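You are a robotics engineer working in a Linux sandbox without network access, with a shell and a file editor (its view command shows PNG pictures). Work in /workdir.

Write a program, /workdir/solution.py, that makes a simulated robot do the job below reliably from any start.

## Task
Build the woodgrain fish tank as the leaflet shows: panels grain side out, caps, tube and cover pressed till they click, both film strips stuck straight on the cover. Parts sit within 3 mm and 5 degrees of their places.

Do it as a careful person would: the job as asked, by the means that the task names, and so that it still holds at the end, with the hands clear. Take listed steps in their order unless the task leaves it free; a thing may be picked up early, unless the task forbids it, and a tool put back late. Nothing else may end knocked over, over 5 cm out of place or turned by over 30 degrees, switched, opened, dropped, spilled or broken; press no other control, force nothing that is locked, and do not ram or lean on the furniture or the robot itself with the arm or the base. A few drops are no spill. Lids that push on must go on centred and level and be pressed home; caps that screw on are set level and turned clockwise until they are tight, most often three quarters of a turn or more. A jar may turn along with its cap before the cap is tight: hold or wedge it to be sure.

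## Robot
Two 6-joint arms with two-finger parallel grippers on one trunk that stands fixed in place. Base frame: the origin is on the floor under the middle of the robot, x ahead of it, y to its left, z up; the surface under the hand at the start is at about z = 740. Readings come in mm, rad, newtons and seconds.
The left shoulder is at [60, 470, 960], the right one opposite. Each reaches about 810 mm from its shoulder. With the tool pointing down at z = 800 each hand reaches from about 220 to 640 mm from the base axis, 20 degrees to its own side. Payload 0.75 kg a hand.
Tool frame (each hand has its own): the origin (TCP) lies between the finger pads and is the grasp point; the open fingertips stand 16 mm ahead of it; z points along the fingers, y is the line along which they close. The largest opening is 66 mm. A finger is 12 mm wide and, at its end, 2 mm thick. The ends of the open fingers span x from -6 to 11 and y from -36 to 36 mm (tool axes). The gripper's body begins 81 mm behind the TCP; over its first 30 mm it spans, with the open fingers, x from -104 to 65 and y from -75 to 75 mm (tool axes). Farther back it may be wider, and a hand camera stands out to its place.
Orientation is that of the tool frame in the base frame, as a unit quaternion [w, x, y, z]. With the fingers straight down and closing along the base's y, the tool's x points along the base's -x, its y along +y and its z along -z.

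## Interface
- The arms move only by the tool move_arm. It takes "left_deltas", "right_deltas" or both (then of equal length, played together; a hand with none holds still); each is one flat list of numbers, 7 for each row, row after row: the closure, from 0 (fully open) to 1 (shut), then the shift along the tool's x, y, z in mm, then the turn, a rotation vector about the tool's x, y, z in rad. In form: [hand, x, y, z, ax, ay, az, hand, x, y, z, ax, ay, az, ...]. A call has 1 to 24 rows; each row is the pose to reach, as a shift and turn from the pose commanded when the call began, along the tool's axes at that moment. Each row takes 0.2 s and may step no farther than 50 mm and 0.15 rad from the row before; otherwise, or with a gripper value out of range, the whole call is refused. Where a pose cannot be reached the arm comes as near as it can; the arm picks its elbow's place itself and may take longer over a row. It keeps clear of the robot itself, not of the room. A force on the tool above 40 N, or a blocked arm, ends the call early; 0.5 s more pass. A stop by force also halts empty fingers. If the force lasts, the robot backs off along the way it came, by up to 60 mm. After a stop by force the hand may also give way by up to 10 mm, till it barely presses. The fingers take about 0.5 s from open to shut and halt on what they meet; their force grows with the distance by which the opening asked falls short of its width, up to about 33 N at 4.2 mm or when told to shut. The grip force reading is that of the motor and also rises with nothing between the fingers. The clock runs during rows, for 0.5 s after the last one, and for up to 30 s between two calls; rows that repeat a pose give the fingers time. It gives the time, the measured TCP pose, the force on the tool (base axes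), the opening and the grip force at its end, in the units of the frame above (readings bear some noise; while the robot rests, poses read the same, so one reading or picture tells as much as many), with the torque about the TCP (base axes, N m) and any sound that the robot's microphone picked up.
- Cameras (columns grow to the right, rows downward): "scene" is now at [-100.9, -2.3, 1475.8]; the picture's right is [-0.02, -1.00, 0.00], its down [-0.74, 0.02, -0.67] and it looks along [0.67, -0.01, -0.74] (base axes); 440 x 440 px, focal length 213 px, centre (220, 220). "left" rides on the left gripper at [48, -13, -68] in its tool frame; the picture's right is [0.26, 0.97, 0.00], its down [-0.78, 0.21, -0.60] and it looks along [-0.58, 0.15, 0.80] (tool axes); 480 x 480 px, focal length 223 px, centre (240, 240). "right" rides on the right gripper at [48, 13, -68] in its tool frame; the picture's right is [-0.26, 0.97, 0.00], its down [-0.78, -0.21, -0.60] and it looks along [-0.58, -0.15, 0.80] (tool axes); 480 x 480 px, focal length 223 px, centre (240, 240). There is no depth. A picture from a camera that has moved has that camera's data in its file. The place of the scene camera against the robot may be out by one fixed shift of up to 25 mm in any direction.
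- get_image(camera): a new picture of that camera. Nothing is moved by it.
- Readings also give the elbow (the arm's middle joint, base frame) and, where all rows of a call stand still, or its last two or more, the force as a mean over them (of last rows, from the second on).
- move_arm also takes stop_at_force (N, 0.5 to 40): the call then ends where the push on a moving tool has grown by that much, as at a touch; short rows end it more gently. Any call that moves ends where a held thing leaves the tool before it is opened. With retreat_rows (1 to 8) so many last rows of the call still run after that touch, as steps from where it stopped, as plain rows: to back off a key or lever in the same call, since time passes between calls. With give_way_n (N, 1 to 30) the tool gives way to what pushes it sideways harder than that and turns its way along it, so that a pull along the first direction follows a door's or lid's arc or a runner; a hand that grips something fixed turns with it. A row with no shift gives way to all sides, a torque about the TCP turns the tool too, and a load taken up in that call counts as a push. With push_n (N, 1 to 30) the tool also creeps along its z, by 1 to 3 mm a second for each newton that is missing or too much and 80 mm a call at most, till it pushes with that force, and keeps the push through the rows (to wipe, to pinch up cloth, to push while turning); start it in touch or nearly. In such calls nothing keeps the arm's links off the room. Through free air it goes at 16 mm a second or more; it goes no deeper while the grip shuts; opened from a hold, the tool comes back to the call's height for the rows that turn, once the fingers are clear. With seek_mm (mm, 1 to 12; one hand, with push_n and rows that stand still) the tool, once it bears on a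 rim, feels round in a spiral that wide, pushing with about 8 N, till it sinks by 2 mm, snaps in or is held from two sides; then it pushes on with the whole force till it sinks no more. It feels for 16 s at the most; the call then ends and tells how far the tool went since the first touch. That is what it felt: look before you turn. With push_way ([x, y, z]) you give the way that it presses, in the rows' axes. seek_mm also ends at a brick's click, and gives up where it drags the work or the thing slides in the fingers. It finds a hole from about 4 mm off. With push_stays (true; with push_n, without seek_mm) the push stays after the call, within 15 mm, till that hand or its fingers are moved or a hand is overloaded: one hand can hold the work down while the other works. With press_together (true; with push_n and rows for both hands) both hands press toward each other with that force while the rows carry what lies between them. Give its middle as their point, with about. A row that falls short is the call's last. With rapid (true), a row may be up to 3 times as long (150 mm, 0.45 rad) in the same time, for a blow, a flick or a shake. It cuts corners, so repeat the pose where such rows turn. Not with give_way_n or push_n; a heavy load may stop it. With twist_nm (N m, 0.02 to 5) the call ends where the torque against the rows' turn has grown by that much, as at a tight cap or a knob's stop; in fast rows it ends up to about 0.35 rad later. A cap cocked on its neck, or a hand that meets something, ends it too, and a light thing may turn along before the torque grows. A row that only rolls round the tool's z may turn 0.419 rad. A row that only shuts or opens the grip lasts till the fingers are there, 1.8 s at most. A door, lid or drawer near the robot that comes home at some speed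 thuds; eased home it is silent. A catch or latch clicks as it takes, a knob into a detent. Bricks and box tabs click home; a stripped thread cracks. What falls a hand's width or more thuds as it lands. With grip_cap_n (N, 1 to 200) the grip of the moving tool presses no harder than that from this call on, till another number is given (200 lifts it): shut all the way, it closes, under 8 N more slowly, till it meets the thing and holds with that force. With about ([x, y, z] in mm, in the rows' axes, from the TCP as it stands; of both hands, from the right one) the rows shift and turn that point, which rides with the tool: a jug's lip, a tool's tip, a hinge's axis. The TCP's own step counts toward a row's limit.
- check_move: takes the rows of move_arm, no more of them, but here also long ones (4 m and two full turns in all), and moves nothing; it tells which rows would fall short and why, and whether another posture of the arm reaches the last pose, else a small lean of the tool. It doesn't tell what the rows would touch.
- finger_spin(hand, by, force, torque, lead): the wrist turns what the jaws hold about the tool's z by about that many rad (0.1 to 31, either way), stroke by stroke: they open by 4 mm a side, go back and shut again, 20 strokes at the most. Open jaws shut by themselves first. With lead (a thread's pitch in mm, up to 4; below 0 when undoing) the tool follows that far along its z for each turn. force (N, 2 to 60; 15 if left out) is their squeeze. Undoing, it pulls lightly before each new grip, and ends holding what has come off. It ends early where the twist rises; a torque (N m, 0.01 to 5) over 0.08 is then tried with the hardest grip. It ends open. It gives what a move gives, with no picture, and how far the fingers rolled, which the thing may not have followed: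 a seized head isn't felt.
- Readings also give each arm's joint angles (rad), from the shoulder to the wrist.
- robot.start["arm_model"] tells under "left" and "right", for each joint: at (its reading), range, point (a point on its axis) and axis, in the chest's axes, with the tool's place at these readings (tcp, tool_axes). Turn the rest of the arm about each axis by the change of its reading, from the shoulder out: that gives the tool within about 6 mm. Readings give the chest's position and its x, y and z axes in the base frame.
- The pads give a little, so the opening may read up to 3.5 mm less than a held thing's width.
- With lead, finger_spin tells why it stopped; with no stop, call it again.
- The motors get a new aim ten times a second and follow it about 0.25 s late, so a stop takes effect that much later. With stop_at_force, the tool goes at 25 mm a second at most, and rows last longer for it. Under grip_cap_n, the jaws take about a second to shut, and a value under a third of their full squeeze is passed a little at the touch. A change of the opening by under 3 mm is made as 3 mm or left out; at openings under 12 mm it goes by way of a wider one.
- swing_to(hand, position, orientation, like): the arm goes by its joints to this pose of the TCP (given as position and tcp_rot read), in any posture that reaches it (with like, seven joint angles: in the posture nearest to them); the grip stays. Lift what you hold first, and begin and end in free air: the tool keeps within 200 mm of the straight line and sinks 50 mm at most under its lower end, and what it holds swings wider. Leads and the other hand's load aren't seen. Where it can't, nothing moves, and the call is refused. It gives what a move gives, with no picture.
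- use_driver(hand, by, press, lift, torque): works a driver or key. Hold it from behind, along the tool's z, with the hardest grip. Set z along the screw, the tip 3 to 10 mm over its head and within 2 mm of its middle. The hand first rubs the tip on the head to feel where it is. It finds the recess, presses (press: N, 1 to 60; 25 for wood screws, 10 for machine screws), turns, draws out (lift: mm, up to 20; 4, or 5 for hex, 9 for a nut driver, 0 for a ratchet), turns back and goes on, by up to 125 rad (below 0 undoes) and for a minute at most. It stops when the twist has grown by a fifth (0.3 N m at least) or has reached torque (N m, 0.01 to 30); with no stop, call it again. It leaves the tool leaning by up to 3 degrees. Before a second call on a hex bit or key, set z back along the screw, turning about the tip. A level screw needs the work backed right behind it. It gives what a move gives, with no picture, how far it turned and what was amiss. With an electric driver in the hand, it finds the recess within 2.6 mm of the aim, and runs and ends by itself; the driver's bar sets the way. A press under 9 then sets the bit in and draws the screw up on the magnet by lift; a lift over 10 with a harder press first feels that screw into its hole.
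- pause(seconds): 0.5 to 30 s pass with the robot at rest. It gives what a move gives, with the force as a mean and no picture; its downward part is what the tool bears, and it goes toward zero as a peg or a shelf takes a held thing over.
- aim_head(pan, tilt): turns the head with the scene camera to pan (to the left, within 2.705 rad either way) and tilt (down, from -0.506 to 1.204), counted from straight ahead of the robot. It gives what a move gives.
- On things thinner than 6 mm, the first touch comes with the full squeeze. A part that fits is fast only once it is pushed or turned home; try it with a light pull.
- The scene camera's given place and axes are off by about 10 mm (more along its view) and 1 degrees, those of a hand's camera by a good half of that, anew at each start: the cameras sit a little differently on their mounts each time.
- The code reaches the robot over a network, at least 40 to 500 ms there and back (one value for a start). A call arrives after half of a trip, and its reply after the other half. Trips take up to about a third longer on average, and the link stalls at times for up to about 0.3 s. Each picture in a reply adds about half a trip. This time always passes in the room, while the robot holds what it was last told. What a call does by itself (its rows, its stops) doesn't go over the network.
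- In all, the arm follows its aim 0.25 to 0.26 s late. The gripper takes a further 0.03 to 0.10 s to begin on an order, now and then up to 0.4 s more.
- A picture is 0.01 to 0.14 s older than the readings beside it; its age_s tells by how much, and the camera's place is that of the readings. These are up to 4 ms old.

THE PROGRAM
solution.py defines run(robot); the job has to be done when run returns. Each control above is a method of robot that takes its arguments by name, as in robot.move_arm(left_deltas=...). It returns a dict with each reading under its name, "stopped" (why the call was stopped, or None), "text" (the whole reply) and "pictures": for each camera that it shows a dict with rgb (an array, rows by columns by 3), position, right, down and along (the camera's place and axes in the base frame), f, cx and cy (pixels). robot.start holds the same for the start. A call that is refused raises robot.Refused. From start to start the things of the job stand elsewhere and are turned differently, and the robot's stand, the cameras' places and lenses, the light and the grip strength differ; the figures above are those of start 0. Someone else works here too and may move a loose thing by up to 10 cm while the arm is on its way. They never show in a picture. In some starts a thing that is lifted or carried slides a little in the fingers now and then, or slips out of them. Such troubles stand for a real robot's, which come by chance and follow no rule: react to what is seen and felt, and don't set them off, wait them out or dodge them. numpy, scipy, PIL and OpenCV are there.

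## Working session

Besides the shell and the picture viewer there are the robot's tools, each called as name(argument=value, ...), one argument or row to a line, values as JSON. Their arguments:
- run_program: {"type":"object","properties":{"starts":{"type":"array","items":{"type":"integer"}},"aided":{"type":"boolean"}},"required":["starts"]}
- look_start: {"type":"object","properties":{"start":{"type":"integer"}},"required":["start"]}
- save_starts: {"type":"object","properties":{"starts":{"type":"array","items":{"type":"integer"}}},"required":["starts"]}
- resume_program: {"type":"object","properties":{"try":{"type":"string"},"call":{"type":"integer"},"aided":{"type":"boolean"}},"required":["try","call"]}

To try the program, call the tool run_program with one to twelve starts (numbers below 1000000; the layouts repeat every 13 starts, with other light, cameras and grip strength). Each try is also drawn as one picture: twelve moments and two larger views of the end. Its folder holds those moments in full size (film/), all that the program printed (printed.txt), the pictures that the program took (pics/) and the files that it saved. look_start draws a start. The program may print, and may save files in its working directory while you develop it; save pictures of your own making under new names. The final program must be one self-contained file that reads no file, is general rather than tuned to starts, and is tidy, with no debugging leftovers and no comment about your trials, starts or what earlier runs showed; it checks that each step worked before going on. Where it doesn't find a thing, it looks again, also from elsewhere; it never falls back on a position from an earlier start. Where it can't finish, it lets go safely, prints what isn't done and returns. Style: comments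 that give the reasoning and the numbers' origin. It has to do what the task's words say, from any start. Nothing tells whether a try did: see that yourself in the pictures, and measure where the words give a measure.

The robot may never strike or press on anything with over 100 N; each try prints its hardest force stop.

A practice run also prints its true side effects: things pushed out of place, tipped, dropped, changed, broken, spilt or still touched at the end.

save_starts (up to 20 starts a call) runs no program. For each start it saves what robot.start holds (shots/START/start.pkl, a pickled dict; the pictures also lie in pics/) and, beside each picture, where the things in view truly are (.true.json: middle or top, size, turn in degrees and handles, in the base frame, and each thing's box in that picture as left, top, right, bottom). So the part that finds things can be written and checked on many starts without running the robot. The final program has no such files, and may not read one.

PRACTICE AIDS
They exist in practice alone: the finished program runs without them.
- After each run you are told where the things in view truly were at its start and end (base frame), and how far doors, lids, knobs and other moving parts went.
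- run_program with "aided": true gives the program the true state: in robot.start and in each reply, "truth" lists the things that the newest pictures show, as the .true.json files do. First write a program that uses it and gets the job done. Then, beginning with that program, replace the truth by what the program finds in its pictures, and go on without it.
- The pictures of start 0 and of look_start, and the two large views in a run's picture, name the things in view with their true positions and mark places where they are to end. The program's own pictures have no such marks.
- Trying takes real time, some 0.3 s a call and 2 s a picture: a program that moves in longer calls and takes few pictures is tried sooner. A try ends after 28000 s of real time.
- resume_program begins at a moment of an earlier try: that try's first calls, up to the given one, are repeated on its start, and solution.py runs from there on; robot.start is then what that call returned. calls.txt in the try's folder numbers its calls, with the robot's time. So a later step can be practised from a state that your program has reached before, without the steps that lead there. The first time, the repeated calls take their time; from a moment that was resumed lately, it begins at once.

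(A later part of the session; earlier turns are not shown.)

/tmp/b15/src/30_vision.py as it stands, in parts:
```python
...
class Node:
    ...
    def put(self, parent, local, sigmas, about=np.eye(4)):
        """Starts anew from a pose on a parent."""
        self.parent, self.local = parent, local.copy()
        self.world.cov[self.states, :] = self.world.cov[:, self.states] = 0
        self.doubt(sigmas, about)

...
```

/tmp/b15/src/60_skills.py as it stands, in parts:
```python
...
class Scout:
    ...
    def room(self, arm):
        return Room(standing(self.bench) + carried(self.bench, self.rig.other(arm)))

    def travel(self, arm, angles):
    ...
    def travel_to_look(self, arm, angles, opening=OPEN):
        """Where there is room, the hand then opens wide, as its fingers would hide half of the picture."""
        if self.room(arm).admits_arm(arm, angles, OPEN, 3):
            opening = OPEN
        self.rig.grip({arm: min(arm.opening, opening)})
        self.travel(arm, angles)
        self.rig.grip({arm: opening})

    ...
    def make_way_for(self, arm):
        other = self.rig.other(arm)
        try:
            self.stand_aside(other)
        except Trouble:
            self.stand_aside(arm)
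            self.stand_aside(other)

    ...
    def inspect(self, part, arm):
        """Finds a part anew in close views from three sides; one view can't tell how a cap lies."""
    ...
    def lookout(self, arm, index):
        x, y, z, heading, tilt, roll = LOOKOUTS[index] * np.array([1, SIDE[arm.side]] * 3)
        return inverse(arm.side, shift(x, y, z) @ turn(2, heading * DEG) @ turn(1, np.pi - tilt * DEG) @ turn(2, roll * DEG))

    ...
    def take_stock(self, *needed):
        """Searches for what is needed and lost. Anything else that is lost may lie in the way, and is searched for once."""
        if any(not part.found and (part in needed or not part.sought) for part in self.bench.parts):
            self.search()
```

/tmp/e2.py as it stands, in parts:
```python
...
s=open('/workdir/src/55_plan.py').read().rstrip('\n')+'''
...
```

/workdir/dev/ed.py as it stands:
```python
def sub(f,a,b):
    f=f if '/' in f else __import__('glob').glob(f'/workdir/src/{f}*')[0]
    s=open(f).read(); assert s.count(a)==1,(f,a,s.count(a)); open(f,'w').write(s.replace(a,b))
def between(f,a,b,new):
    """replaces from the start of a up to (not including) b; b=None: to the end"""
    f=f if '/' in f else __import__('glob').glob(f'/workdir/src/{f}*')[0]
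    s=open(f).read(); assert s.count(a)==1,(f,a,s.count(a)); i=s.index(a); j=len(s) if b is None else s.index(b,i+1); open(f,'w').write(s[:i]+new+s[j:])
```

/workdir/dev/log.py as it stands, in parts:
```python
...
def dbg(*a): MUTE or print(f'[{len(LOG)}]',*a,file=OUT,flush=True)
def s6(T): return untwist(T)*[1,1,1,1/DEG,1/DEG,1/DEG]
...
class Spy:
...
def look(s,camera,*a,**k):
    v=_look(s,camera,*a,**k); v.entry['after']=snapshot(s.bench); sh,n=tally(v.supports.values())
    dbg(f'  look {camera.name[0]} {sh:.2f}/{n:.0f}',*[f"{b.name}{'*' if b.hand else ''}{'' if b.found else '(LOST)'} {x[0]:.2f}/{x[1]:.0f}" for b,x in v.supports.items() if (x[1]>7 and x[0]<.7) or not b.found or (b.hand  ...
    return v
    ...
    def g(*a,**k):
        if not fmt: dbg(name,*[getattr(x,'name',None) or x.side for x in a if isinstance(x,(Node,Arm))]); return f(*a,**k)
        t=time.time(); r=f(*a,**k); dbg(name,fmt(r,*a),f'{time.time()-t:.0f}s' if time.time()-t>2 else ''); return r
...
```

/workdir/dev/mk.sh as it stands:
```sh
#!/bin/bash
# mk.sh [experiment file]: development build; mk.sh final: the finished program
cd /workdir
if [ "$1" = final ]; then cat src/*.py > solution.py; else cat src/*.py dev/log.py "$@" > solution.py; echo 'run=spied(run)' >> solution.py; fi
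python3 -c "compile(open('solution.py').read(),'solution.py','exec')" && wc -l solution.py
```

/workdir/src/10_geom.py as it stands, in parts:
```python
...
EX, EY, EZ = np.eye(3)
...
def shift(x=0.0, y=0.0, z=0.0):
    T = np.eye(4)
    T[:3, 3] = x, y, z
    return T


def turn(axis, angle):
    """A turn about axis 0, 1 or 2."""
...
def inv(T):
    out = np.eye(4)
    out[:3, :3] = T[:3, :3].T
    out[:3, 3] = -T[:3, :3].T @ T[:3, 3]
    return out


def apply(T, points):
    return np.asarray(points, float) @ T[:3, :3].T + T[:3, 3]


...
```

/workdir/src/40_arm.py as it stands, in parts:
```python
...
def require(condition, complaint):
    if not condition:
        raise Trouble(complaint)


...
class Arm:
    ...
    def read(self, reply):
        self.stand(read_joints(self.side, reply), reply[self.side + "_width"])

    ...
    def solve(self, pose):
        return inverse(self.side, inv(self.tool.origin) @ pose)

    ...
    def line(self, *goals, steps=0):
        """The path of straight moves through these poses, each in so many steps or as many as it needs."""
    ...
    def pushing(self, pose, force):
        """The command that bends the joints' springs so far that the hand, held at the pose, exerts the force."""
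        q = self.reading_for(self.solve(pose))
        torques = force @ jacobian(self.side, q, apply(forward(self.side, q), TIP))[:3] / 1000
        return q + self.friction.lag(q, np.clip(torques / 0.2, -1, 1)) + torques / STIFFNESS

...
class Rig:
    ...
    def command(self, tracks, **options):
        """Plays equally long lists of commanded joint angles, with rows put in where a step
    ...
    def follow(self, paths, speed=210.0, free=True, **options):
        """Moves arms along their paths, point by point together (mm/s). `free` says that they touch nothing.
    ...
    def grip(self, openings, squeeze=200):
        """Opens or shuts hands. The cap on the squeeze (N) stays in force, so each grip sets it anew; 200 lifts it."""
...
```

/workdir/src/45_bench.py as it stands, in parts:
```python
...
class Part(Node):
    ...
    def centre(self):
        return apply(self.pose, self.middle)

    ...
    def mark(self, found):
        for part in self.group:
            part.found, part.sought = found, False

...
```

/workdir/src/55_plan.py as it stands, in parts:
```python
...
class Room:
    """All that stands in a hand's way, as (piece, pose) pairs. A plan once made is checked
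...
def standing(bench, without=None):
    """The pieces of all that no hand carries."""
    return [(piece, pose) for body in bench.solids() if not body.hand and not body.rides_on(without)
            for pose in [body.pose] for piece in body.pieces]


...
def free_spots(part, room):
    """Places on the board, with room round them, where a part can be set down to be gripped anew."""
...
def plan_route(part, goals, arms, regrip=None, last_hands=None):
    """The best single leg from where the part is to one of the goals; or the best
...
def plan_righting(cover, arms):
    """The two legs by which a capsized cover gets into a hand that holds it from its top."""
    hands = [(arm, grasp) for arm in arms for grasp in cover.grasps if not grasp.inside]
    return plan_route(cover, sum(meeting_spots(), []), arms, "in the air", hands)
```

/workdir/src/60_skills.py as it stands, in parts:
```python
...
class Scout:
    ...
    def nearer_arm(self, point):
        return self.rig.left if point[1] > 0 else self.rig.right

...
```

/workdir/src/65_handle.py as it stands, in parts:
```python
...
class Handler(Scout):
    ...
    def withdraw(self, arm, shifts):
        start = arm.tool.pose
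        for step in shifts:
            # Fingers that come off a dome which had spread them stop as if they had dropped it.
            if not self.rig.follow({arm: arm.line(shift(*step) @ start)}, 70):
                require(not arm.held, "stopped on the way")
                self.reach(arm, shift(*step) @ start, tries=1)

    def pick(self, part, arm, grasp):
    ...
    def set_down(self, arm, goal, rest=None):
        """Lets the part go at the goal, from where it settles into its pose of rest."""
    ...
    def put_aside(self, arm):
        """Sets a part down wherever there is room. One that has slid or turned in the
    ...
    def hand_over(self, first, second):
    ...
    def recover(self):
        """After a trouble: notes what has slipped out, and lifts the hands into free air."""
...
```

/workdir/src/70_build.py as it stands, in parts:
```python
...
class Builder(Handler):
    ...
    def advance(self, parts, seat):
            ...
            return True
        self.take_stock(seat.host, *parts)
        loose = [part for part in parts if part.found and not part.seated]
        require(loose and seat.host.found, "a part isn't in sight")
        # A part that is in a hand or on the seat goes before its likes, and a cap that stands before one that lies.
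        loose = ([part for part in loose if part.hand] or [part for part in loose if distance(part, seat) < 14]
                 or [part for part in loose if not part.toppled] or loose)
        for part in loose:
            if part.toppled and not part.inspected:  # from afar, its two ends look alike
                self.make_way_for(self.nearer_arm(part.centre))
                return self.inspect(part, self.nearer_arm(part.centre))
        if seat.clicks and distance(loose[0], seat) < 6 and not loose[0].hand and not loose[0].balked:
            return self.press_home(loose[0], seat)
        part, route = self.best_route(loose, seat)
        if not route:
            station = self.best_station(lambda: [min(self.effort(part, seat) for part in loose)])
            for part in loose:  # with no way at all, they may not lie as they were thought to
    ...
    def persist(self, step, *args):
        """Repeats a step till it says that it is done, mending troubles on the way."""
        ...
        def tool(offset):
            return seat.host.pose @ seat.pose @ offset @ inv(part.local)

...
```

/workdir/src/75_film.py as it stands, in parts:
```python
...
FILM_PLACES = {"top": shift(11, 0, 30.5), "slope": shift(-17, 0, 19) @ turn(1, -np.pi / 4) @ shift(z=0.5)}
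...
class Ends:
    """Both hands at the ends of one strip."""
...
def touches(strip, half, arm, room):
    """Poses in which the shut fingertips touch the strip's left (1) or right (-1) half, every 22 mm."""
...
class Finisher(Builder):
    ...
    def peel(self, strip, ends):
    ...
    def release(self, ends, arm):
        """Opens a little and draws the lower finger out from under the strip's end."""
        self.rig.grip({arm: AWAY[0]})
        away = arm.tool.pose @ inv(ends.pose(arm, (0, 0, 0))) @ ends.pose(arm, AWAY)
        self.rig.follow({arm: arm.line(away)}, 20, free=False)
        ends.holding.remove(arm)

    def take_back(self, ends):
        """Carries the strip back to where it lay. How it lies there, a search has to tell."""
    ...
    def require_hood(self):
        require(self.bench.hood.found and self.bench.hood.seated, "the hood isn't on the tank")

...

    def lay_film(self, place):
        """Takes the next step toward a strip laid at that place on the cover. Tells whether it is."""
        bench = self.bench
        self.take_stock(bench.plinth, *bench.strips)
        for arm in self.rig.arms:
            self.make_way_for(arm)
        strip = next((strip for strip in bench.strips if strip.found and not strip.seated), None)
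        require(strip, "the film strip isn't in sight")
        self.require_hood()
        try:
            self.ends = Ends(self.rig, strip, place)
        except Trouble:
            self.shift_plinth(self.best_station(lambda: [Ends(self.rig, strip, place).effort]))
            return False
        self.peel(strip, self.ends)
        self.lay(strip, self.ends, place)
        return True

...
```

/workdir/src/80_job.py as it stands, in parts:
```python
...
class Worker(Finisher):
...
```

```bash
cd /workdir; for s in 204 206 208; do echo "--- $s"; grep -E "=====|SPILT|COVER|TROUBLE|plan_route|clasp|hand_over|find cover|>>|cover\*" runs/052_start$s/dbg.txt | cut -c1-200 | head -48; done; for s in 205 207; do echo "--- $s"; grep -E "=====|BEFORE|PEEL|LETGO|DANGLE|BACK|UNPINCH|TROUBLE|>>" runs/052_start$s/dbg.txt | cut -c1-200 | head -20; done
```

```text
--- 204
[29] find cover True [ -28. -300.   -0.    0.   -0.    0.] 8s
[29] ===== round 0
[29] plan_route cover right 0.1 at [ 0.  6. 15.] dir [ 0.  -0.1 -1. ] to [ 414. -256.  748.] 
[38] clasp True width 55.1 off [-0.3  0.  -1.3  0.  -0.   0. ] 
[40]   look r 0.83/599 hood 0.57/68 cover* 0.79/184
[44] SPILT 110
[57] find cover True [-140. -329.   14.   33.   20. -114.] 88s
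[57] plan_route cover right 1.5 at [  0. -22.  13.] dir [ 0.  -0.5 -0.9] to [ 303. -284.  763.] 
[60]   >> stopped in row 5 (right hand): the force on the tool passed its limit at 59 N (the readings are from after the stop); the commanded pose is now the measured one | 
[60] TROUBLE stopped on the way
[61]   >> None | heard: thud, thud
[63] plan_route cover right 2.5 at [  0. -23.  15.] dir [ 0.  -0.3 -1. ] to [ 303. -285.  763.] 
[65] TROUBLE the cover has been moved
[78] find cover False [-140. -329.   14.   32.   19. -114.] 55s
[96] find cover False [-140. -329.   14.   32.   19. -114.] 74s
[96] TROUBLE lost
[107] find cover False [-140. -329.   14.   32.   19. -114.] 30s
[125] find cover False [-140. -329.   14.   32.   19. -114.] 49s
[125] TROUBLE lost
[136] find cover False [-140. -329.   14.   32.   19. -114.] 30s
[154] find cover False [-140. -329.   14.   32.   19. -114.] 50s
[154] TROUBLE lost
[165] find cover False [-140. -329.   14.   32.   19. -114.] 31s
[183] find cover False [-140. -329.   14.   32.   19. -114.] 52s
[183] TROUBLE lost
[194] find cover False [-140. -329.   14.   32.   19. -114.] 30s
[212] find cover False [-140. -329.   14.   32.   19. -114.] 50s
[212] TROUBLE lost
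[223] find cover False [-140. -329.   14.   32.   19. -114.] 32s
[241] find cover False [-140. -329.   14.   32.   19. -114.] 50s
[241] TROUBLE lost
[241] TROUBLE lost
    for k in range(5): dbg('===== round',k); h.persist(spill,h); h.persist(right,h)
--- 206
[29] find cover True [   6. -314.    0.   -1.    0. -169.] 8s
[29] ===== round 0
[29] plan_route cover right 0.1 at [ 0. -5. 15.] dir [ 0.  0. -1.] to [ 447. -266.  749.] 
[36] clasp True width 55.2 off [ 0.3  0.  -1.6  0.   0.   0. ] 
[38]   look r 0.96/585 cover* 1.00/173 long panel 0.56/9
[42] SPILT 110
[44]   >> None | heard: thud
[55] find cover True [-101. -382.   13.   30.  -28.   88.] 59s
[55] COVER [ 340.6 -342.7  773.6] [ 0.  -0.6  0.8] [([345.0, -341.0, 776.0], 30, 2.0)]
[55] plan_route cover  8s
[55] TROUBLE no route
[55] COVER [ 340.6 -342.7  773.6] [ 0.  -0.6  0.8] [([345.0, -341.0, 776.0], 30, 2.0)]
[55] plan_route cover  5s
[55] TROUBLE no route
[55] COVER [ 340.6 -342.7  773.6] [ 0.  -0.6  0.8] [([345.0, -341.0, 776.0], 30, 2.0)]
[55] plan_route cover  5s
[55] TROUBLE no route
[55] COVER [ 340.6 -342.7  773.6] [ 0.  -0.6  0.8] [([345.0, -341.0, 776.0], 30, 2.0)]
[55] plan_route cover  5s
[55] TROUBLE no route
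[55] COVER [ 340.6 -342.7  773.6] [ 0.  -0.6  0.8] [([345.0, -341.0, 776.0], 30, 2.0)]
[55] plan_route cover  5s
[55] TROUBLE no route
[55] COVER [ 340.6 -342.7  773.6] [ 0.  -0.6  0.8] [([345.0, -341.0, 776.0], 30, 2.0)]
[55] plan_route cover  5s
[55] TROUBLE no route
[55] TROUBLE no route
    for k in range(5): dbg('===== round',k); h.persist(spill,h); h.persist(right,h)
--- 208
[29] find cover True [ -44. -342.   -0.    0.   -0.  178.] 7s
[29] ===== round 0
[29] plan_route cover right 0.3 at [  0. -22.  15.] dir [ 0.   0.3 -1. ] to [ 394. -342.  749.] 
[34] clasp True width 55.1 off [ 0.6  0.  -1.3  0.  -0.   0. ] 
[36]   look r 0.87/596 cover* 0.90/216 tube 0.59/92
[41] SPILT 110
[55] find cover True [ -30. -324.   28.   67.   62.  -86.] 85s
[55] COVER [ 405.3 -338.9  781.1] [-0.2 -1.   0.2] [([417.0, -321.0, 782.0], 174, 169.0)]
[55] plan_route cover  7s
[55] TROUBLE no route
[55] COVER [ 405.3 -338.9  781.1] [-0.2 -1.   0.2] [([417.0, -321.0, 782.0], 174, 169.0)]
[55] plan_route cover  5s
[55] TROUBLE no route
[55] COVER [ 405.3 -338.9  781.1] [-0.2 -1.   0.2] [([417.0, -321.0, 782.0], 174, 169.0)]
[55] plan_route cover  5s
[55] TROUBLE no route
[55] COVER [ 405.3 -338.9  781.1] [-0.2 -1.   0.2] [([417.0, -321.0, 782.0], 174, 169.0)]
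[55] plan_route cover  5s
[55] TROUBLE no route
[55] COVER [ 405.3 -338.9  781.1] [-0.2 -1.   0.2] [([417.0, -321.0, 782.0], 174, 169.0)]
[55] plan_route cover  5s
[55] TROUBLE no route
[55] COVER [ 405.3 -338.9  781.1] [-0.2 -1.   0.2] [([417.0, -321.0, 782.0], 174, 169.0)]
[55] plan_route cover  5s
[55] TROUBLE no route
[55] TROUBLE no route
    for k in range(5): dbg('===== round',k); h.persist(spill,h); h.persist(right,h)
--- 205
[42] ===== round 0
[43] BEFORE 0 [-27.8   0.5  24.1  -0.   -0.    0. ] [([310.0, 50.0, 772.0], 0, -90.0), ([365.0, 50.0, 772.0], 0, -90.0)]
[69] PEELED [0.6, 0.6]
[72] BACK [([310.0, 51.0, 780.0], 3, -90.0), ([365.0, 51.0, 772.0], 0, -90.0)]
[80] UNPINCHED [([310.0, 60.0, 772.0], 0, -90.0), ([365.0, 51.0, 772.0], 0, -90.0)]
[82] ===== round 1
[85] TROUBLE no room for a hand at the film strip's end
[85] TROUBLE no room for a hand at the film strip's end
[85] TROUBLE no room for a hand at the film strip's end
[85] TROUBLE no room for a hand at the film strip's end
[85] TROUBLE no room for a hand at the film strip's end
[85] TROUBLE no room for a hand at the film strip's end
[85] TROUBLE no room for a hand at the film strip's end
    for k in range(12): dbg('===== round',k); h.persist(film,h,k)
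--- 207
[41] ===== round 0
[42] BEFORE 0 [-27.8  -0.1  24.2   0.   -0.    0. ] [([360.0, 0.0, 772.0], 0, -90.0), ([415.0, 0.0, 772.0], 0, -90.0)]
[65] PEELED [0.4, 0.3]
[68] BACK [([361.0, -1.0, 780.0], 5, -90.0), ([415.0, -2.0, 772.0], 0, -90.0)]
[76] UNPINCHED [([359.0, -4.0, 773.0], 3, -91.0), ([415.0, -1.0, 772.0], 0, -90.0)]
[78] ===== round 1
[80] TROUBLE no room for a hand at the film strip's end
[80] TROUBLE no room for a hand at the film strip's end
[80] TROUBLE no room for a hand at the film strip's end
[80] TROUBLE no room for a hand at the film strip's end
[80] TROUBLE no room for a hand at the film strip's end
[80] TROUBLE no room for a hand at the film strip's end
[80] TROUBLE no room for a hand at the film strip's end
    for k in range(12): dbg('===== round',k); h.persist(film,h,k)
```

```bash
cd /workdir; cat > /tmp/e3.py <<'EOF'
exec(open('/workdir/dev/ed.py').read())
sub('75','''    def lay_film(self, place):''','''    def recentre(self, strip):
        """A strip that was put back may have been dragged so far that one end no longer overhangs enough.
        Then the shut fingertips slide it back along the waxed block. Tells whether that was needed."""
        block = self.bench.block
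        off = apply(inv(block.pose), strip.centre)[1]
        if abs(off) < 7:
            return False
        way, arm = -off * block.pose[:3, 1], self.nearer_arm([0, -off])
        pose = touches(strip, -np.sign(off), arm, self.room(arm))[1]  # pulled from ahead of its middle, it stays straight
        self.rig.grip({arm: 0.0})
        self.travel(arm, arm.solve(shift(z=25) @ pose))
        self.rig.follow({arm: arm.line(pose)}, 35, free=False)
        self.rig.command({arm: [arm.pushing(shift(*share * way) @ pose, -4 * EZ) for share in np.clip(np.arange(-2, 13) / 10, 0, 1)]})
        self.withdraw(arm, [25 * EZ])
        strip.put(block, inv(block.pose) @ shift(*way) @ strip.pose, [2, 5, 0.3, 0.1, 0.1, 3])
        self.travel_to_look(arm, self.lookout(arm, 2))
        self.look(arm.camera)
        return True

    def lay_film(self, place):''')
sub('75','''        self.require_hood()
        try:
            self.ends''','''        self.require_hood()
        if self.recentre(strip):
            return False
        try:
            self.ends''')
sub('70','''            if part.toppled and not part.inspected:  # from afar, its two ends look alike''',
'''            if (part.toppled or part.capsized) and not (part.inspected or part.hand):  # from afar, it is unclear how it lies''')
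EOF
python3 /tmp/e3.py
cat > exp/mend.py <<'EOF'
# mechanics only: even starts lay the cover upside down and right it; odd starts peel a strip and put it back
import os
START=int(os.getcwd().split('start')[-1].split('_')[0].split('/')[0]); G=np.random.default_rng(START)
def tru(h,key): return [([round(v,1) for v in t['centre']],t.get('tilt'),t.get('yaw')) for t in h.rig.robot.truth or [] if key in t['name']]
def spill(h):
    b,c=h.bench,h.bench.cover; arms=h.rig.arms
    h.take_stock(c); require(c.found,'lost')
    if c.capsized:
        if c.hand:
            arm=next(a for a in arms if a.held); spots=[p for s in free_spots(c,Room(standing(b))) for p in s]
            for _ in range(20):
                r=plan_route(c,[spots[i] for i in G.choice(len(spots),3)],[arm])
                if r: break
            h.set_down(arm,r[0].goal) if r else h.put_aside(arm)
            dbg('SPILT',c.centre,tru(h,'cover'))
            c.local=shift(*G.normal(0,20,2),60)@c.local@turn(1,np.pi)@turn(2,G.normal(0,.3)); c.mark(False)
        return True
    _ms=meeting_spots; globals()['meeting_spots']=lambda s=0:_ms(True)
    try: route=plan_route(c,sum(_ms(True),[]),arms,'in the air',[(a,g) for a in arms for g in c.grasps if g.inside and g.pose[2,2]>.95])
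    finally: globals()['meeting_spots']=_ms
    require(route,'no spill')
    h.hand_over(*route) if c.hand else h.pick(c,route[0].arm,route[0].grasp)
def right(h):
    b,c=h.bench,h.bench.cover
    h.take_stock(c); require(c.found,'lost'); dbg('COVER',c.centre,c.pose[:3,2].round(2),tru(h,'cover'))
    if not c.capsized:
        if c.hand: h.put_aside(next(a for a in h.rig.arms if a.held)); h.take_stock(c); dbg('RIGHTED',c.centre,tru(h,'cover'))
        return True
    if not (c.inspected or c.hand): h.make_way_for(h.nearer_arm(c.centre)); return h.inspect(c,h.nearer_arm(c.centre))
    route=plan_righting(c,h.rig.arms)
    if not route and c.hand: h.put_aside(next(a for a in h.rig.arms if a.held)); return False
    require(route,'no route')
    h.hand_over(*route) if c.hand else h.pick(c,route[0].arm,route[0].grasp)
def film(h,k):
    b=h.bench; h.take_stock(*b.strips); strip=min(b.strips,key=lambda s:s.centre[0]); require(strip.found,'lost')
    for a in h.rig.arms: h.make_way_for(a)
    dbg('BEFORE',k,s6(inv(b.block.pose)@strip.pose),tru(h,'strip'))
    if h.recentre(strip): return False
    c=b.cover; loc=c.local; c.local=inv(c.parent.pose)@b.board.pose@shift(62,0,133); c.found=False
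    try: ends=Ends(h.rig,strip,FILM_PLACES['top'])
    finally: c.local=loc; c.found=True
    try: h.peel(strip,ends); dbg('PEELED',[a.width for a in h.rig.arms])
    except Trouble: dbg('PEELFAIL',[a.width for a in h.rig.arms]); [h.look(a.camera) for a in h.rig.arms]
    if k%3==2:
        a=h.rig.arms[k//3%2]; h.rig.grip({a:6}); h.rig.follow({a:a.line(a.tool.pose@inv(ends.pose(a,(0,0,0)))@ends.pose(a,(0,16,11)))},20,free=False); h.rig.grip({a:0.0}); dbg('LETGO',a.side)
        h.look(a.camera); dbg('DANGLE',tru(h,'strip'))
    h.take_back(ends); h.look(h.rig.left.camera); dbg('BACK',tru(h,'strip'))
    for a in h.rig.arms[::(-1)**k]: h.release(ends,a)
    h.recover(); return True
def run(robot):
    h=Worker(robot); h.persist(h.get_bearings)
    if START%2==0:
        for k in range(3): dbg('===== round',k); h.persist(spill,h); h.persist(right,h)
    else:
        h.persist(h.prepare)
        for k in range(9): dbg('===== round',k); h.persist(film,h,k)
EOF
dev/mk.sh exp/mend.py
```

```text
2902 solution.py
```

run_program(
  starts=[204,205,206,207,208,211],
  aided=true,
)

```text
start 204: the program ran to its end; ended at 144 s after 47 calls; force stops 0; side effects: aq cover is still touched; picture: runs/053_start204/film.png
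truly, at the start (base frame, mm): fish tank plinth middle [483.0, 58.0, 777.0], turned 87.0 degrees; long woodgrain panel middle [395.0, 324.0, 777.0], turned -90.0 degrees; long woodgrain panel middle [433.0, 324.0, 777.0], turned -90.0 degrees; short woodgrain panel middle [319.0, 324.0, 777.0], turned -90.0 degrees; short woodgrain panel middle [357.0, 324.0, 777.0], turned -90.0 degrees; small clear tank middle [538.0, 313.0, 809.0], turned -90.0 degrees; small tank hood middle [538.0, -257.0, 764.0], turned -90.0 degrees; small woodgrain film strip middle [309.0, 44.0, 772.0], turned -90.0 degrees; small woodgrain film strip middle [364.0, 44.0, 772.0], turned -90.0 degrees; corner cap middle [287.0, -153.0, 758.0], turned 79.0 degrees; corner cap middle [385.0, -129.0, 758.0], turned 89.0 degrees; corner cap middle [566.0, -88.0, 758.0], turned 179.0 degrees; corner cap middle [439.0, -131.0, 758.0], turned 167.0 degrees; lamp tube middle [333.0, -256.0, 768.0], turned -90.0 degrees; light cover middle [415.0, -256.0, 764.0], turned -90.0 degrees; wooden tube rest middle [333.0, -256.0, 761.0], turned -90.0 degrees
truly, at the end (base frame, mm): fish tank plinth middle [483.0, 58.0, 777.0], turned 87.0 degrees; long woodgrain panel middle [395.0, 324.0, 777.0], turned -90.0 degrees; long woodgrain panel middle [433.0, 324.0, 777.0], turned -90.0 degrees; short woodgrain panel middle [319.0, 324.0, 777.0], turned -90.0 degrees; short woodgrain panel middle [357.0, 324.0, 777.0], turned -90.0 degrees; small clear tank middle [538.0, 313.0, 809.0], turned -90.0 degrees; small tank hood middle [538.0, -257.0, 764.0], turned -90.0 degrees; small woodgrain film strip middle [309.0, 44.0, 772.0], turned -90.0 degrees; small woodgrain film strip middle [364.0, 44.0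, 772.0], turned -90.0 degrees; corner cap middle [287.0, -153.0, 758.0], turned 79.0 degrees; corner cap middle [385.0, -129.0, 758.0], turned 89.0 degrees; corner cap middle [566.0, -88.0, 758.0], turned 179.0 degrees; corner cap middle [439.0, -131.0, 758.0], turned 167.0 degrees; lamp tube middle [333.0, -256.0, 768.0], turned -90.0 degrees; light cover middle [379.0, 68.0, 1032.0], turned 179.0 degrees; green project board middle [444.0, 43.0, 744.0], turned -90.0 degrees
e 864, in numpy.random._generator.Generator.choice
ValueError: a must be a positive integer unless no samples are taken

calls 47 pics 16 real 221 in calls 94 MB 276

start 205: the program ran to its end; ended at 447 s after 215 calls; force stops 0; side effects: none; picture: runs/053_start205/film.png
truly, at the start (base frame, mm): fish tank plinth middle [500.0, 50.0, 777.0], turned -90.0 degrees; long woodgrain panel middle [394.0, 330.0, 777.0], turned -90.0 degrees; long woodgrain panel middle [432.0, 330.0, 777.0], turned -90.0 degrees; short woodgrain panel middle [318.0, 330.0, 777.0], turned -90.0 degrees; short woodgrain panel middle [356.0, 330.0, 777.0], turned -90.0 degrees; small clear tank middle [537.0, 320.0, 809.0], turned -90.0 degrees; small tank hood middle [590.0, -252.0, 764.0], turned -5.0 degrees; small woodgrain film strip middle [310.0, 50.0, 772.0], turned -90.0 degrees; small woodgrain film strip middle [365.0, 50.0, 772.0], turned -90.0 degrees; corner cap middle [286.0, -157.0, 758.0], turned 114.0 degrees; corner cap middle [426.0, -113.0, 758.0], turned -43.0 degrees; corner cap middle [525.0, -123.0, 758.0], turned 102.0 degrees; corner cap middle [471.0, -126.0, 758.0], turned 11.0 degrees; lamp tube middle [335.0, -250.0, 768.0], turned -90.0 degrees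; light cover middle [417.0, -250.0, 764.0], turned -90.0 degrees; waxed film block middle [337.0, 50.0, 761.0], turned -90.0 degrees
truly, at the end (base frame, mm): fish tank plinth middle [475.0, 36.0, 777.0], turned -90.0 degrees; long woodgrain panel middle [394.0, 330.0, 777.0], turned -90.0 degrees; long woodgrain panel middle [432.0, 330.0, 777.0], turned -90.0 degrees; short woodgrain panel middle [318.0, 330.0, 777.0], turned -90.0 degrees; short woodgrain panel middle [356.0, 330.0, 777.0], turned -90.0 degrees; small clear tank middle [537.0, 320.0, 809.0], turned -90.0 degrees; small tank hood middle [590.0, -252.0, 764.0], turned -5.0 degrees; small woodgrain film strip middle [306.0, 35.0, 771.0], turned -89.0 degrees; small woodgrain film strip middle [365.0, 50.0, 772.0], turned -90.0 degrees; corner cap middle [286.0, -157.0, 758.0], turned 114.0 degrees; corner cap middle [426.0, -113.0, 758.0], turned -43.0 degrees; corner cap middle [525.0, -123.0, 758.0], turned 102.0 degrees; corner cap middle [471.0, -126.0, 758.0], turned 11.0 degrees; lamp tube middle [335.0, -250.0, 768.0], turned -90.0 degrees; light cover middle [417.0, -250.0, 764.0], turned -90.0 degrees; wooden panel stand middle [377.0, 330.0, 758.0], turned -90.0 degrees
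solution.py", line 764, in require
    raise Trouble(complaint)
<run_path>.Trouble: no way to press the film strip down

calls 215 pics 48 real 453 in calls 347 MB 301

start 206: the program ran to its end; ended at 154 s after 47 calls; force stops 0; side effects: aq cover is still touched; picture: runs/053_start206/film.png
truly, at the start (base frame, mm): fish tank plinth middle [500.0, 50.0, 777.0], turned -90.0 degrees; long woodgrain panel middle [394.0, 330.0, 777.0], turned -90.0 degrees; long woodgrain panel middle [432.0, 330.0, 777.0], turned -90.0 degrees; short woodgrain panel middle [318.0, 330.0, 777.0], turned -90.0 degrees; short woodgrain panel middle [356.0, 330.0, 777.0], turned -90.0 degrees; small clear tank middle [537.0, 320.0, 809.0], turned -90.0 degrees; small tank hood middle [641.0, -266.0, 763.0], turned 5.0 degrees; small woodgrain film strip middle [310.0, 50.0, 772.0], turned -90.0 degrees; small woodgrain film strip middle [365.0, 50.0, 772.0], turned -90.0 degrees; corner cap middle [356.0, -74.0, 758.0], turned -114.0 degrees; corner cap middle [513.0, -93.0, 758.0], turned -157.0 degrees; corner cap middle [422.0, -114.0, 758.0], turned -76.0 degrees; corner cap middle [596.0, -125.0, 758.0], turned 163.0 degrees; lamp tube middle [335.0, -250.0, 768.0], turned -90.0 degrees; light cover middle [451.0, -264.0, 764.0], turned 101.0 degrees; waxed film block middle [338.0, 50.0, 761.0], turned -90.0 degrees
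truly, at the end (base frame, mm): fish tank plinth middle [500.0, 50.0, 777.0], turned -90.0 degrees; long woodgrain panel middle [394.0, 330.0, 777.0], turned -90.0 degrees; long woodgrain panel middle [432.0, 330.0, 777.0], turned -90.0 degrees; short woodgrain panel middle [318.0, 330.0, 777.0], turned -90.0 degrees; short woodgrain panel middle [356.0, 330.0, 777.0], turned -90.0 degrees; small clear tank middle [537.0, 320.0, 809.0], turned -90.0 degrees; small tank hood middle [641.0, -266.0, 763.0], turned 5.0 degrees; small woodgrain film strip middle [310.0, 50.0, 772.0], turned -90.0 degrees; small woodgrain film strip middle [365.0, 50.0, 772.0], turned -90.0 degrees; corner cap middle [356.0, -74.0, 758.0], turned -114.0 degrees; corner cap middle [513.0, -93.0, 758.0], turned -157.0 degrees; corner cap middle [422.0, -114.0, 758.0], turned -76.0 degrees; lamp tube middle [335.0, -250.0, 768.0], turned -90.0 degrees; light cover middle [382.0, 71.0, 1030.0], turned -1.0 degrees; green project board middle [445.0, 50.0, 744.0], turned -90.0 degrees; waxed film block middle [338.0, 50.0, 761.0], turned -90.0 degrees
e 864, in numpy.random._generator.Generator.choice
ValueError: a must be a positive integer unless no samples are taken

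calls 47 pics 16 real 223 in calls 96 MB 275

start 207: the program ran to its end; ended at 690 s after 304 calls; force stops 0; side effects: none; picture: runs/053_start207/film.png
truly, at the start (base frame, mm): fish tank plinth middle [550.0, 0.0, 777.0], turned -90.0 degrees; long woodgrain panel middle [444.0, 280.0, 777.0], turned -90.0 degrees; long woodgrain panel middle [482.0, 280.0, 777.0], turned -90.0 degrees; short woodgrain panel middle [368.0, 280.0, 777.0], turned -90.0 degrees; short woodgrain panel middle [406.0, 280.0, 777.0], turned -90.0 degrees; small clear tank middle [587.0, 270.0, 809.0], turned -90.0 degrees; small tank hood middle [669.0, -363.0, 764.0], turned -58.0 degrees; small woodgrain film strip middle [360.0, 0.0, 772.0], turned -90.0 degrees; small woodgrain film strip middle [415.0, 0.0, 772.0], turned -90.0 degrees; corner cap middle [329.0, -261.0, 758.0], turned 141.0 degrees; corner cap middle [397.0, -194.0, 758.0], turned -180.0 degrees; corner cap middle [393.0, -143.0, 758.0], turned -158.0 degrees; corner cap middle [631.0, -152.0, 758.0], turned -153.0 degrees; lamp tube middle [385.0, -300.0, 768.0], turned -90.0 degrees; light cover middle [467.0, -300.0, 764.0], turned -90.0 degrees; wooden tube rest middle [385.0, -300.0, 761.0], turned -90.0 degrees
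truly, at the end (base frame, mm): fish tank plinth middle [525.0, -36.0, 777.0], turned -94.0 degrees; long woodgrain panel middle [444.0, 280.0, 777.0], turned -90.0 degrees; long woodgrain panel middle [482.0, 280.0, 777.0], turned -90.0 degrees; short woodgrain panel middle [368.0, 280.0, 777.0], turned -90.0 degrees; short woodgrain panel middle [406.0, 280.0, 777.0], turned -90.0 degrees; small clear tank middle [587.0, 270.0, 809.0], turned -90.0 degrees; small tank hood middle [669.0, -363.0, 764.0], turned -58.0 degrees; small woodgrain film strip middle [363.0, 1.0, 772.0], turned -91.0 degrees; small woodgrain film strip middle [415.0, -2.0, 772.0], turned -91.0 degrees; corner cap middle [329.0, -261.0, 758.0], turned 141.0 degrees; corner cap middle [397.0, -194.0, 758.0], turned -180.0 degrees; corner cap middle [393.0, -143.0, 758.0], turned -158.0 degrees; corner cap middle [631.0, -152.0, 758.0], turned -153.0 degrees; lamp tube middle [385.0, -300.0, 768.0], turned -90.0 degrees; light cover middle [467.0, -300.0, 764.0], turned -90.0 degrees; wooden tube rest middle [385.0, -300.0, 761.0], turned -90.0 degrees
n.py", line 764, in require
    raise Trouble(complaint)
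<run_path>.Trouble: no room for a hand at the film strip's end

calls 304 pics 68 real 740 in calls 541 MB 338

start 208: the program ran to its end; ended at 144 s after 48 calls; force stops 0; side effects: aq cover is still touched; picture: runs/053_start208/film.png
truly, at the start (base frame, mm): fish tank plinth middle [509.0, 30.0, 777.0], turned -90.0 degrees; long woodgrain panel middle [394.0, 280.0, 777.0], turned -90.0 degrees; long woodgrain panel middle [432.0, 280.0, 777.0], turned -90.0 degrees; short woodgrain panel middle [318.0, 280.0, 777.0], turned -90.0 degrees; short woodgrain panel middle [356.0, 280.0, 777.0], turned -90.0 degrees; small clear tank middle [537.0, 270.0, 809.0], turned -90.0 degrees; small tank hood middle [530.0, -344.0, 764.0], turned 92.0 degrees; small woodgrain film strip middle [310.0, 0.0, 772.0], turned -90.0 degrees; small woodgrain film strip middle [365.0, 0.0, 772.0], turned -90.0 degrees; corner cap middle [318.0, 111.0, 758.0], turned -24.0 degrees; corner cap middle [344.0, -188.0, 758.0], turned -176.0 degrees; corner cap middle [697.0, -268.0, 749.0], turned 96.0 degrees; corner cap middle [374.0, -146.0, 758.0], turned 137.0 degrees; lamp tube middle [335.0, -300.0, 768.0], turned -90.0 degrees; light cover middle [401.0, -342.0, 764.0], turned 88.0 degrees; wooden panel stand middle [377.0, 280.0, 758.0], turned -90.0 degrees
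truly, at the end (base frame, mm): fish tank plinth middle [509.0, 30.0, 777.0], turned -90.0 degrees; long woodgrain panel middle [394.0, 280.0, 777.0], turned -90.0 degrees; long woodgrain panel middle [432.0, 280.0, 777.0], turned -90.0 degrees; short woodgrain panel middle [318.0, 280.0, 777.0], turned -90.0 degrees; short woodgrain panel middle [356.0, 280.0, 777.0], turned -90.0 degrees; small clear tank middle [537.0, 270.0, 809.0], turned -90.0 degrees; small tank hood middle [530.0, -344.0, 764.0], turned 92.0 degrees; small woodgrain film strip middle [310.0, 0.0, 772.0], turned -90.0 degrees; small woodgrain film strip middle [365.0, 0.0, 772.0], turned -90.0 degrees; corner cap middle [344.0, -188.0, 758.0], turned -176.0 degrees; corner cap middle [697.0, -268.0, 749.0], turned 96.0 degrees; corner cap middle [374.0, -146.0, 758.0], turned 137.0 degrees; lamp tube middle [335.0, -300.0, 768.0], turned -90.0 degrees; light cover middle [381.0, -88.0, 1030.0], turned -30.0 degrees; waxed film block middle [338.0, 0.0, 761.0], turned -90.0 degrees; green project board middle [445.0, 0.0, 744.0], turned -90.0 degrees
e 864, in numpy.random._generator.Generator.choice
ValueError: a must be a positive integer unless no samples are taken

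calls 48 pics 16 real 216 in calls 91 MB 275

start 211: the program ran to its end; ended at 994 s after 414 calls; force stops 0; side effects: none; picture: runs/053_start211/film.png
truly, at the start (base frame, mm): fish tank plinth middle [546.0, 25.0, 777.0], turned -81.0 degrees; long woodgrain panel middle [444.0, 280.0, 777.0], turned -90.0 degrees; long woodgrain panel middle [482.0, 280.0, 777.0], turned -90.0 degrees; short woodgrain panel middle [368.0, 280.0, 777.0], turned -90.0 degrees; short woodgrain panel middle [406.0, 280.0, 777.0], turned -90.0 degrees; small clear tank middle [587.0, 270.0, 809.0], turned -90.0 degrees; small tank hood middle [676.0, -338.0, 763.0], turned -94.0 degrees; small woodgrain film strip middle [360.0, 0.0, 772.0], turned -90.0 degrees; small woodgrain film strip middle [415.0, 0.0, 772.0], turned -90.0 degrees; corner cap middle [384.0, 86.0, 758.0], turned -150.0 degrees; corner cap middle [561.0, -138.0, 758.0], turned 163.0 degrees; corner cap middle [519.0, -217.0, 758.0], turned 96.0 degrees; corner cap middle [592.0, -173.0, 758.0], turned 12.0 degrees; lamp tube middle [385.0, -300.0, 768.0], turned -90.0 degrees; light cover middle [467.0, -300.0, 764.0], turned -90.0 degrees; waxed film block middle [388.0, 0.0, 761.0], turned -90.0 degrees
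truly, at the end (base frame, mm): fish tank plinth middle [518.0, -1.0, 777.0], turned -87.0 degrees; long woodgrain panel middle [444.0, 280.0, 777.0], turned -90.0 degrees; long woodgrain panel middle [482.0, 280.0, 777.0], turned -90.0 degrees; short woodgrain panel middle [368.0, 280.0, 777.0], turned -90.0 degrees; short woodgrain panel middle [406.0, 280.0, 777.0], turned -90.0 degrees; small clear tank middle [587.0, 270.0, 809.0], turned -90.0 degrees; small tank hood middle [676.0, -338.0, 763.0], turned -94.0 degrees; small woodgrain film strip middle [315.0, -573.0, 736.0], turned -123.0 degrees; small woodgrain film strip middle [413.0, -1.0, 772.0], turned -88.0 degrees; lamp tube middle [385.0, -300.0, 768.0], turned -90.0 degrees; light cover middle [467.0, -300.0, 764.0], turned -90.0 degrees; wooden tube rest middle [385.0, -300.0, 761.0], turned -90.0 degrees; wooden panel stand middle [427.0, 280.0, 758.0], turned -90.0 degrees
^^^^^^^^^^^^^^^^^^^^^^
  File "solution.py", line 764, in require
    raise Trouble(complaint)
<run_path>.Trouble: lost

calls 414 pics 132 real 974 in calls 710 MB 413
```

```bash
cd /workdir; for s in 204 208; do echo "--- $s"; tail -n +8 runs/053_start$s/dbg.txt | grep -E "=====|SPILT|COVER|TROUBLE|plan_route|clasp|hand_over|find cover|>>|cover\*" | cut -c1-200 | head -18; done; for s in 205 207 211; do echo "--- $s"; grep -E "=====|BEFORE|PEEL|LETGO|DANGLE|BACK|UNPINCH|TROUBLE|>>" runs/053_start$s/dbg.txt | sed 's/, (\[[0-9., -]*\], [0-9]*, [-0-9.]*)\]$//' | cut -c1-130 | uniq | head -52; done
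```

```text
--- 204
[29] find cover True [ -28. -300.   -0.    0.   -0.    0.] 8s
[29] ===== round 0
[29] plan_route cover right 0.1 at [ 0.  6. 15.] dir [ 0.  -0.1 -1. ] to [ 380.   80. 1030.] + left 2.0 at [ 7. 94.  4.] dir [0. 0. 1.] to [ 380.   80. 1030.] 38s
[34] clasp True width 55.1 off [ 0.6  0.  -1.3  0.   0.2  0. ] 
[36]   look r 0.89/481 cover* 1.00/106 tube 0.49/82
[36] plan_route cover right 0.0 at [-0.  6. 13.] dir [-0.  -0.1 -1. ] to [ 380.   80. 1030.] + left 2.0 at [ 7. 94.  4.] dir [0. 0. 1.] to [ 380.   80. 1030.] 16s
[36] hand_over
[40]   look l 0.99/468 cover* 1.00/26
[44] clasp True width 2.2 off [-0.2  0.   0.   0.   0.   0. ] 
    for k in range(3): dbg('===== round',k); h.persist(spill,h); h.persist(right,h)
    r=plan_route(c,[spots[i] for i in G.choice(len(spots),3)],[arm])
--- 208
[29] find cover True [ -44. -342.   -0.    0.   -0.  178.] 7s
[29] ===== round 0
[29] plan_route cover right 0.4 at [  0. -22.  15.] dir [ 0.   0.3 -1. ] to [ 380.  -80. 1030.] + left 2.0 at [ 7. 94.  4.] dir [0. 0. 1.] to [ 380.  -80. 1030.] 26s
[34] clasp True width 55.1 off [ 0.9  0.  -1.3  0.   0.2  0. ] 
[36]   look r 0.86/599 cover* 0.89/214 tube 0.59/95
[36] plan_route cover right 0.2 at [ -0. -22.  13.] dir [-0.   0.3 -1. ] to [ 380.  -80. 1030.] + left 2.0 at [ 7. 94.  4.] dir [0. 0. 1.] to [ 380.  -80. 1030.] 11s
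[36] hand_over
[40]   look l 0.00/0 cover* 0.00/0
[45] clasp True width 2.1 off [-2.   0.   0.3  0.  -0.1  0. ] 
    for k in range(3): dbg('===== round',k); h.persist(spill,h); h.persist(right,h)
    r=plan_route(c,[spots[i] for i in G.choice(len(spots),3)],[arm])
--- 205
[56] ===== round 0
[57] BEFORE 0 [-27.9   0.5  24.1  -0.   -0.    0. ] [([310.0, 50.0, 772.0], 0, -90.0)
[82] PEELED [0.6, 0.4]
[85] BACK [([308.0, 50.0, 780.0], 4, -90.0)
[93] ===== round 1
[106] BEFORE 1 [-29.3   1.7  23.9   0.   -0.    0. ] [([308.0, 51.0, 772.0], 0, -90.0)
[134] PEELED [0.6, 0.6]
[137] BACK [([308.0, 50.0, 780.0], 2, -90.0)
[145] ===== round 2
[158] BEFORE 2 [-29.7   1.6  23.9   0.1   0.    0.2] [([308.0, 51.0, 772.0], 0, -90.0)
[186] PEELED [0.6, 0.6]
[189] LETGO left
[190] DANGLE [([305.0, 48.0, 807.0], 27, -89.0)
[193] BACK [([305.0, 48.0, 786.0], 0, -89.0)
[197]   >> stopped in row 4 (right hand): the held thing left the tool; the commanded pose is now the measured one | 
[202] ===== round 3
[215] BEFORE 3 [-32.3 -15.   24.1   0.1   0.    0.9] [([306.0, 35.0, 771.0], 0, -89.0)
[215] TROUBLE no way to press the film strip down
[215] BEFORE 3 [-32.3 -15.   24.1   0.1   0.    0.9] [([306.0, 35.0, 771.0], 0, -89.0)
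[215] TROUBLE no way to press the film strip down
[215] BEFORE 3 [-32.3 -15.   24.1   0.1   0.    0.9] [([306.0, 35.0, 771.0], 0, -89.0)
[215] TROUBLE no way to press the film strip down
[215] BEFORE 3 [-32.3 -15.   24.1   0.1   0.    0.9] [([306.0, 35.0, 771.0], 0, -89.0)
[215] TROUBLE no way to press the film strip down
[215] BEFORE 3 [-32.3 -15.   24.1   0.1   0.    0.9] [([306.0, 35.0, 771.0], 0, -89.0)
[215] TROUBLE no way to press the film strip down
[215] BEFORE 3 [-32.3 -15.   24.1   0.1   0.    0.9] [([306.0, 35.0, 771.0], 0, -89.0)
[215] TROUBLE no way to press the film strip down
    for k in range(9): dbg('===== round',k); h.persist(film,h,k)
--- 207
[41] ===== round 0
[42] BEFORE 0 [-27.7  -0.1  24.3   0.   -0.    0. ] [([360.0, 0.0, 772.0], 0, -90.0)
[66] PEELED [0.3, 0.3]
[69] BACK [([359.0, 1.0, 780.0], 3, -90.0)
[78] ===== round 1
[91] BEFORE 1 [-28.4   1.7  23.8   0.    0.    0.4] [([359.0, 1.0, 772.0], 0, -90.0)
[115] PEELED [0.3, 0.3]
[118] BACK [([360.0, 1.0, 781.0], 0, -90.0)
[126] ===== round 2
[139] BEFORE 2 [-27.4   1.9  24.1   0.    0.    0.2] [([360.0, 2.0, 772.0], 0, -90.0)
[162] PEELED [0.4, 0.4]
[165] LETGO left
[166] DANGLE [([361.0, 2.0, 805.0], 25, -90.0)
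[168]   >> stopped in row 12 (right hand): the held thing left the tool; the commanded pose is now the measured one | 
[168] TROUBLE stopped on the way
[169] BACK [([361.0, -2.0, 778.0], 0, -90.0)
[179] ===== round 3
[192] BEFORE 3 [-26.8  -9.5  24.4   0.1   0.    0.4] [([361.0, -9.0, 772.0], 0, -90.0)
[201] BEFORE 3 [-26.2  -3.8  24.4   0.1   0.    0.2] [([361.0, -9.0, 772.0], 0, -90.0)
[224] PEELED [0.4, 0.4]
[227] BACK [([362.0, -9.0, 782.0], 0, -90.0)
[235] ===== round 4
[248] BEFORE 4 [-26.1  -9.3  24.2   0.1   0.   -0.1] [([362.0, -9.0, 771.0], 0, -90.0)
[257] BEFORE 4 [-25.7   1.3  24.2   0.1   0.   -0.1] [([362.0, -9.0, 771.0], 0, -90.0)
[280] PEELED [0.4, 0.3]
[283] BACK [([363.0, 0.0, 780.0], 2, -91.0)
[291] ===== round 5
[304] BEFORE 5 [-24.8   1.2  23.9  -0.    0.   -0.6] [([363.0, 1.0, 772.0], 0, -91.0)
[304] TROUBLE no room for a hand at the film strip's end
[304] BEFORE 5 [-24.8   1.2  23.9  -0.    0.   -0.6] [([363.0, 1.0, 772.0], 0, -91.0)
[304] TROUBLE no room for a hand at the film strip's end
[304] BEFORE 5 [-24.8   1.2  23.9  -0.    0.   -0.6] [([363.0, 1.0, 772.0], 0, -91.0)
[304] TROUBLE no room for a hand at the film strip's end
[304] BEFORE 5 [-24.8   1.2  23.9  -0.    0.   -0.6] [([363.0, 1.0, 772.0], 0, -91.0)
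[304] TROUBLE no room for a hand at the film strip's end
[304] BEFORE 5 [-24.8   1.2  23.9  -0.    0.   -0.6] [([363.0, 1.0, 772.0], 0, -91.0)
[304] TROUBLE no room for a hand at the film strip's end
[304] BEFORE 5 [-24.8   1.2  23.9  -0.    0.   -0.6] [([363.0, 1.0, 772.0], 0, -91.0)
[304] TROUBLE no room for a hand at the film strip's end
    for k in range(9): dbg('===== round',k); h.persist(film,h,k)
--- 211
[41] ===== round 0
[42] BEFORE 0 [-27.9  -0.2  24.2  -0.   -0.    0.1] [([360.0, 0.0, 772.0], 0, -90.0)
[66] PEELED [0.3, 0.3]
[69] BACK [([359.0, 1.0, 780.0], 3, -89.0)
[77] ===== round 1
[90] BEFORE 1 [-27.4   2.6  24.   -0.    0.    1. ] [([361.0, 2.0, 772.0], 0, -89.0)
[116] PEELED [0.3, 0.3]
[119] BACK [([360.0, 3.0, 780.0], 3, -89.0)
[127] ===== round 2
[140] BEFORE 2 [-28.    2.8  23.9  -0.    0.    0.5] [([360.0, 3.0, 772.0], 0, -89.0)
[166] PEELED [0.3, 0.3]
[169] LETGO left
[170] DANGLE [([359.0, 2.0, 806.0], 26, -89.0)
[173] BACK [([359.0, 3.0, 786.0], 0, -89.0)
[181] ===== round 3
[194] BEFORE 3 [-28.6 -11.6  24.1   0.1   0.    1.1] [([359.0, -11.0, 771.0], 0, -89.0)
[203] BEFORE 3 [-28.4  -0.2  24.1   0.1   0.    0.8] [([359.0, -10.0, 770.0], 0, -89.0)
[225] TROUBLE the film strip has slipped out
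[225] PEELFAIL [0.0, 0.3]
[230] BACK [([359.0, -26.0, 773.0], 10, -89.0)
[238] ===== round 4
[269] TROUBLE lost
[298] TROUBLE lost
[327] TROUBLE lost
[356] TROUBLE lost
[385] TROUBLE lost
[414] TROUBLE lost
    for k in range(9): dbg('===== round',k); h.persist(film,h,k)
```

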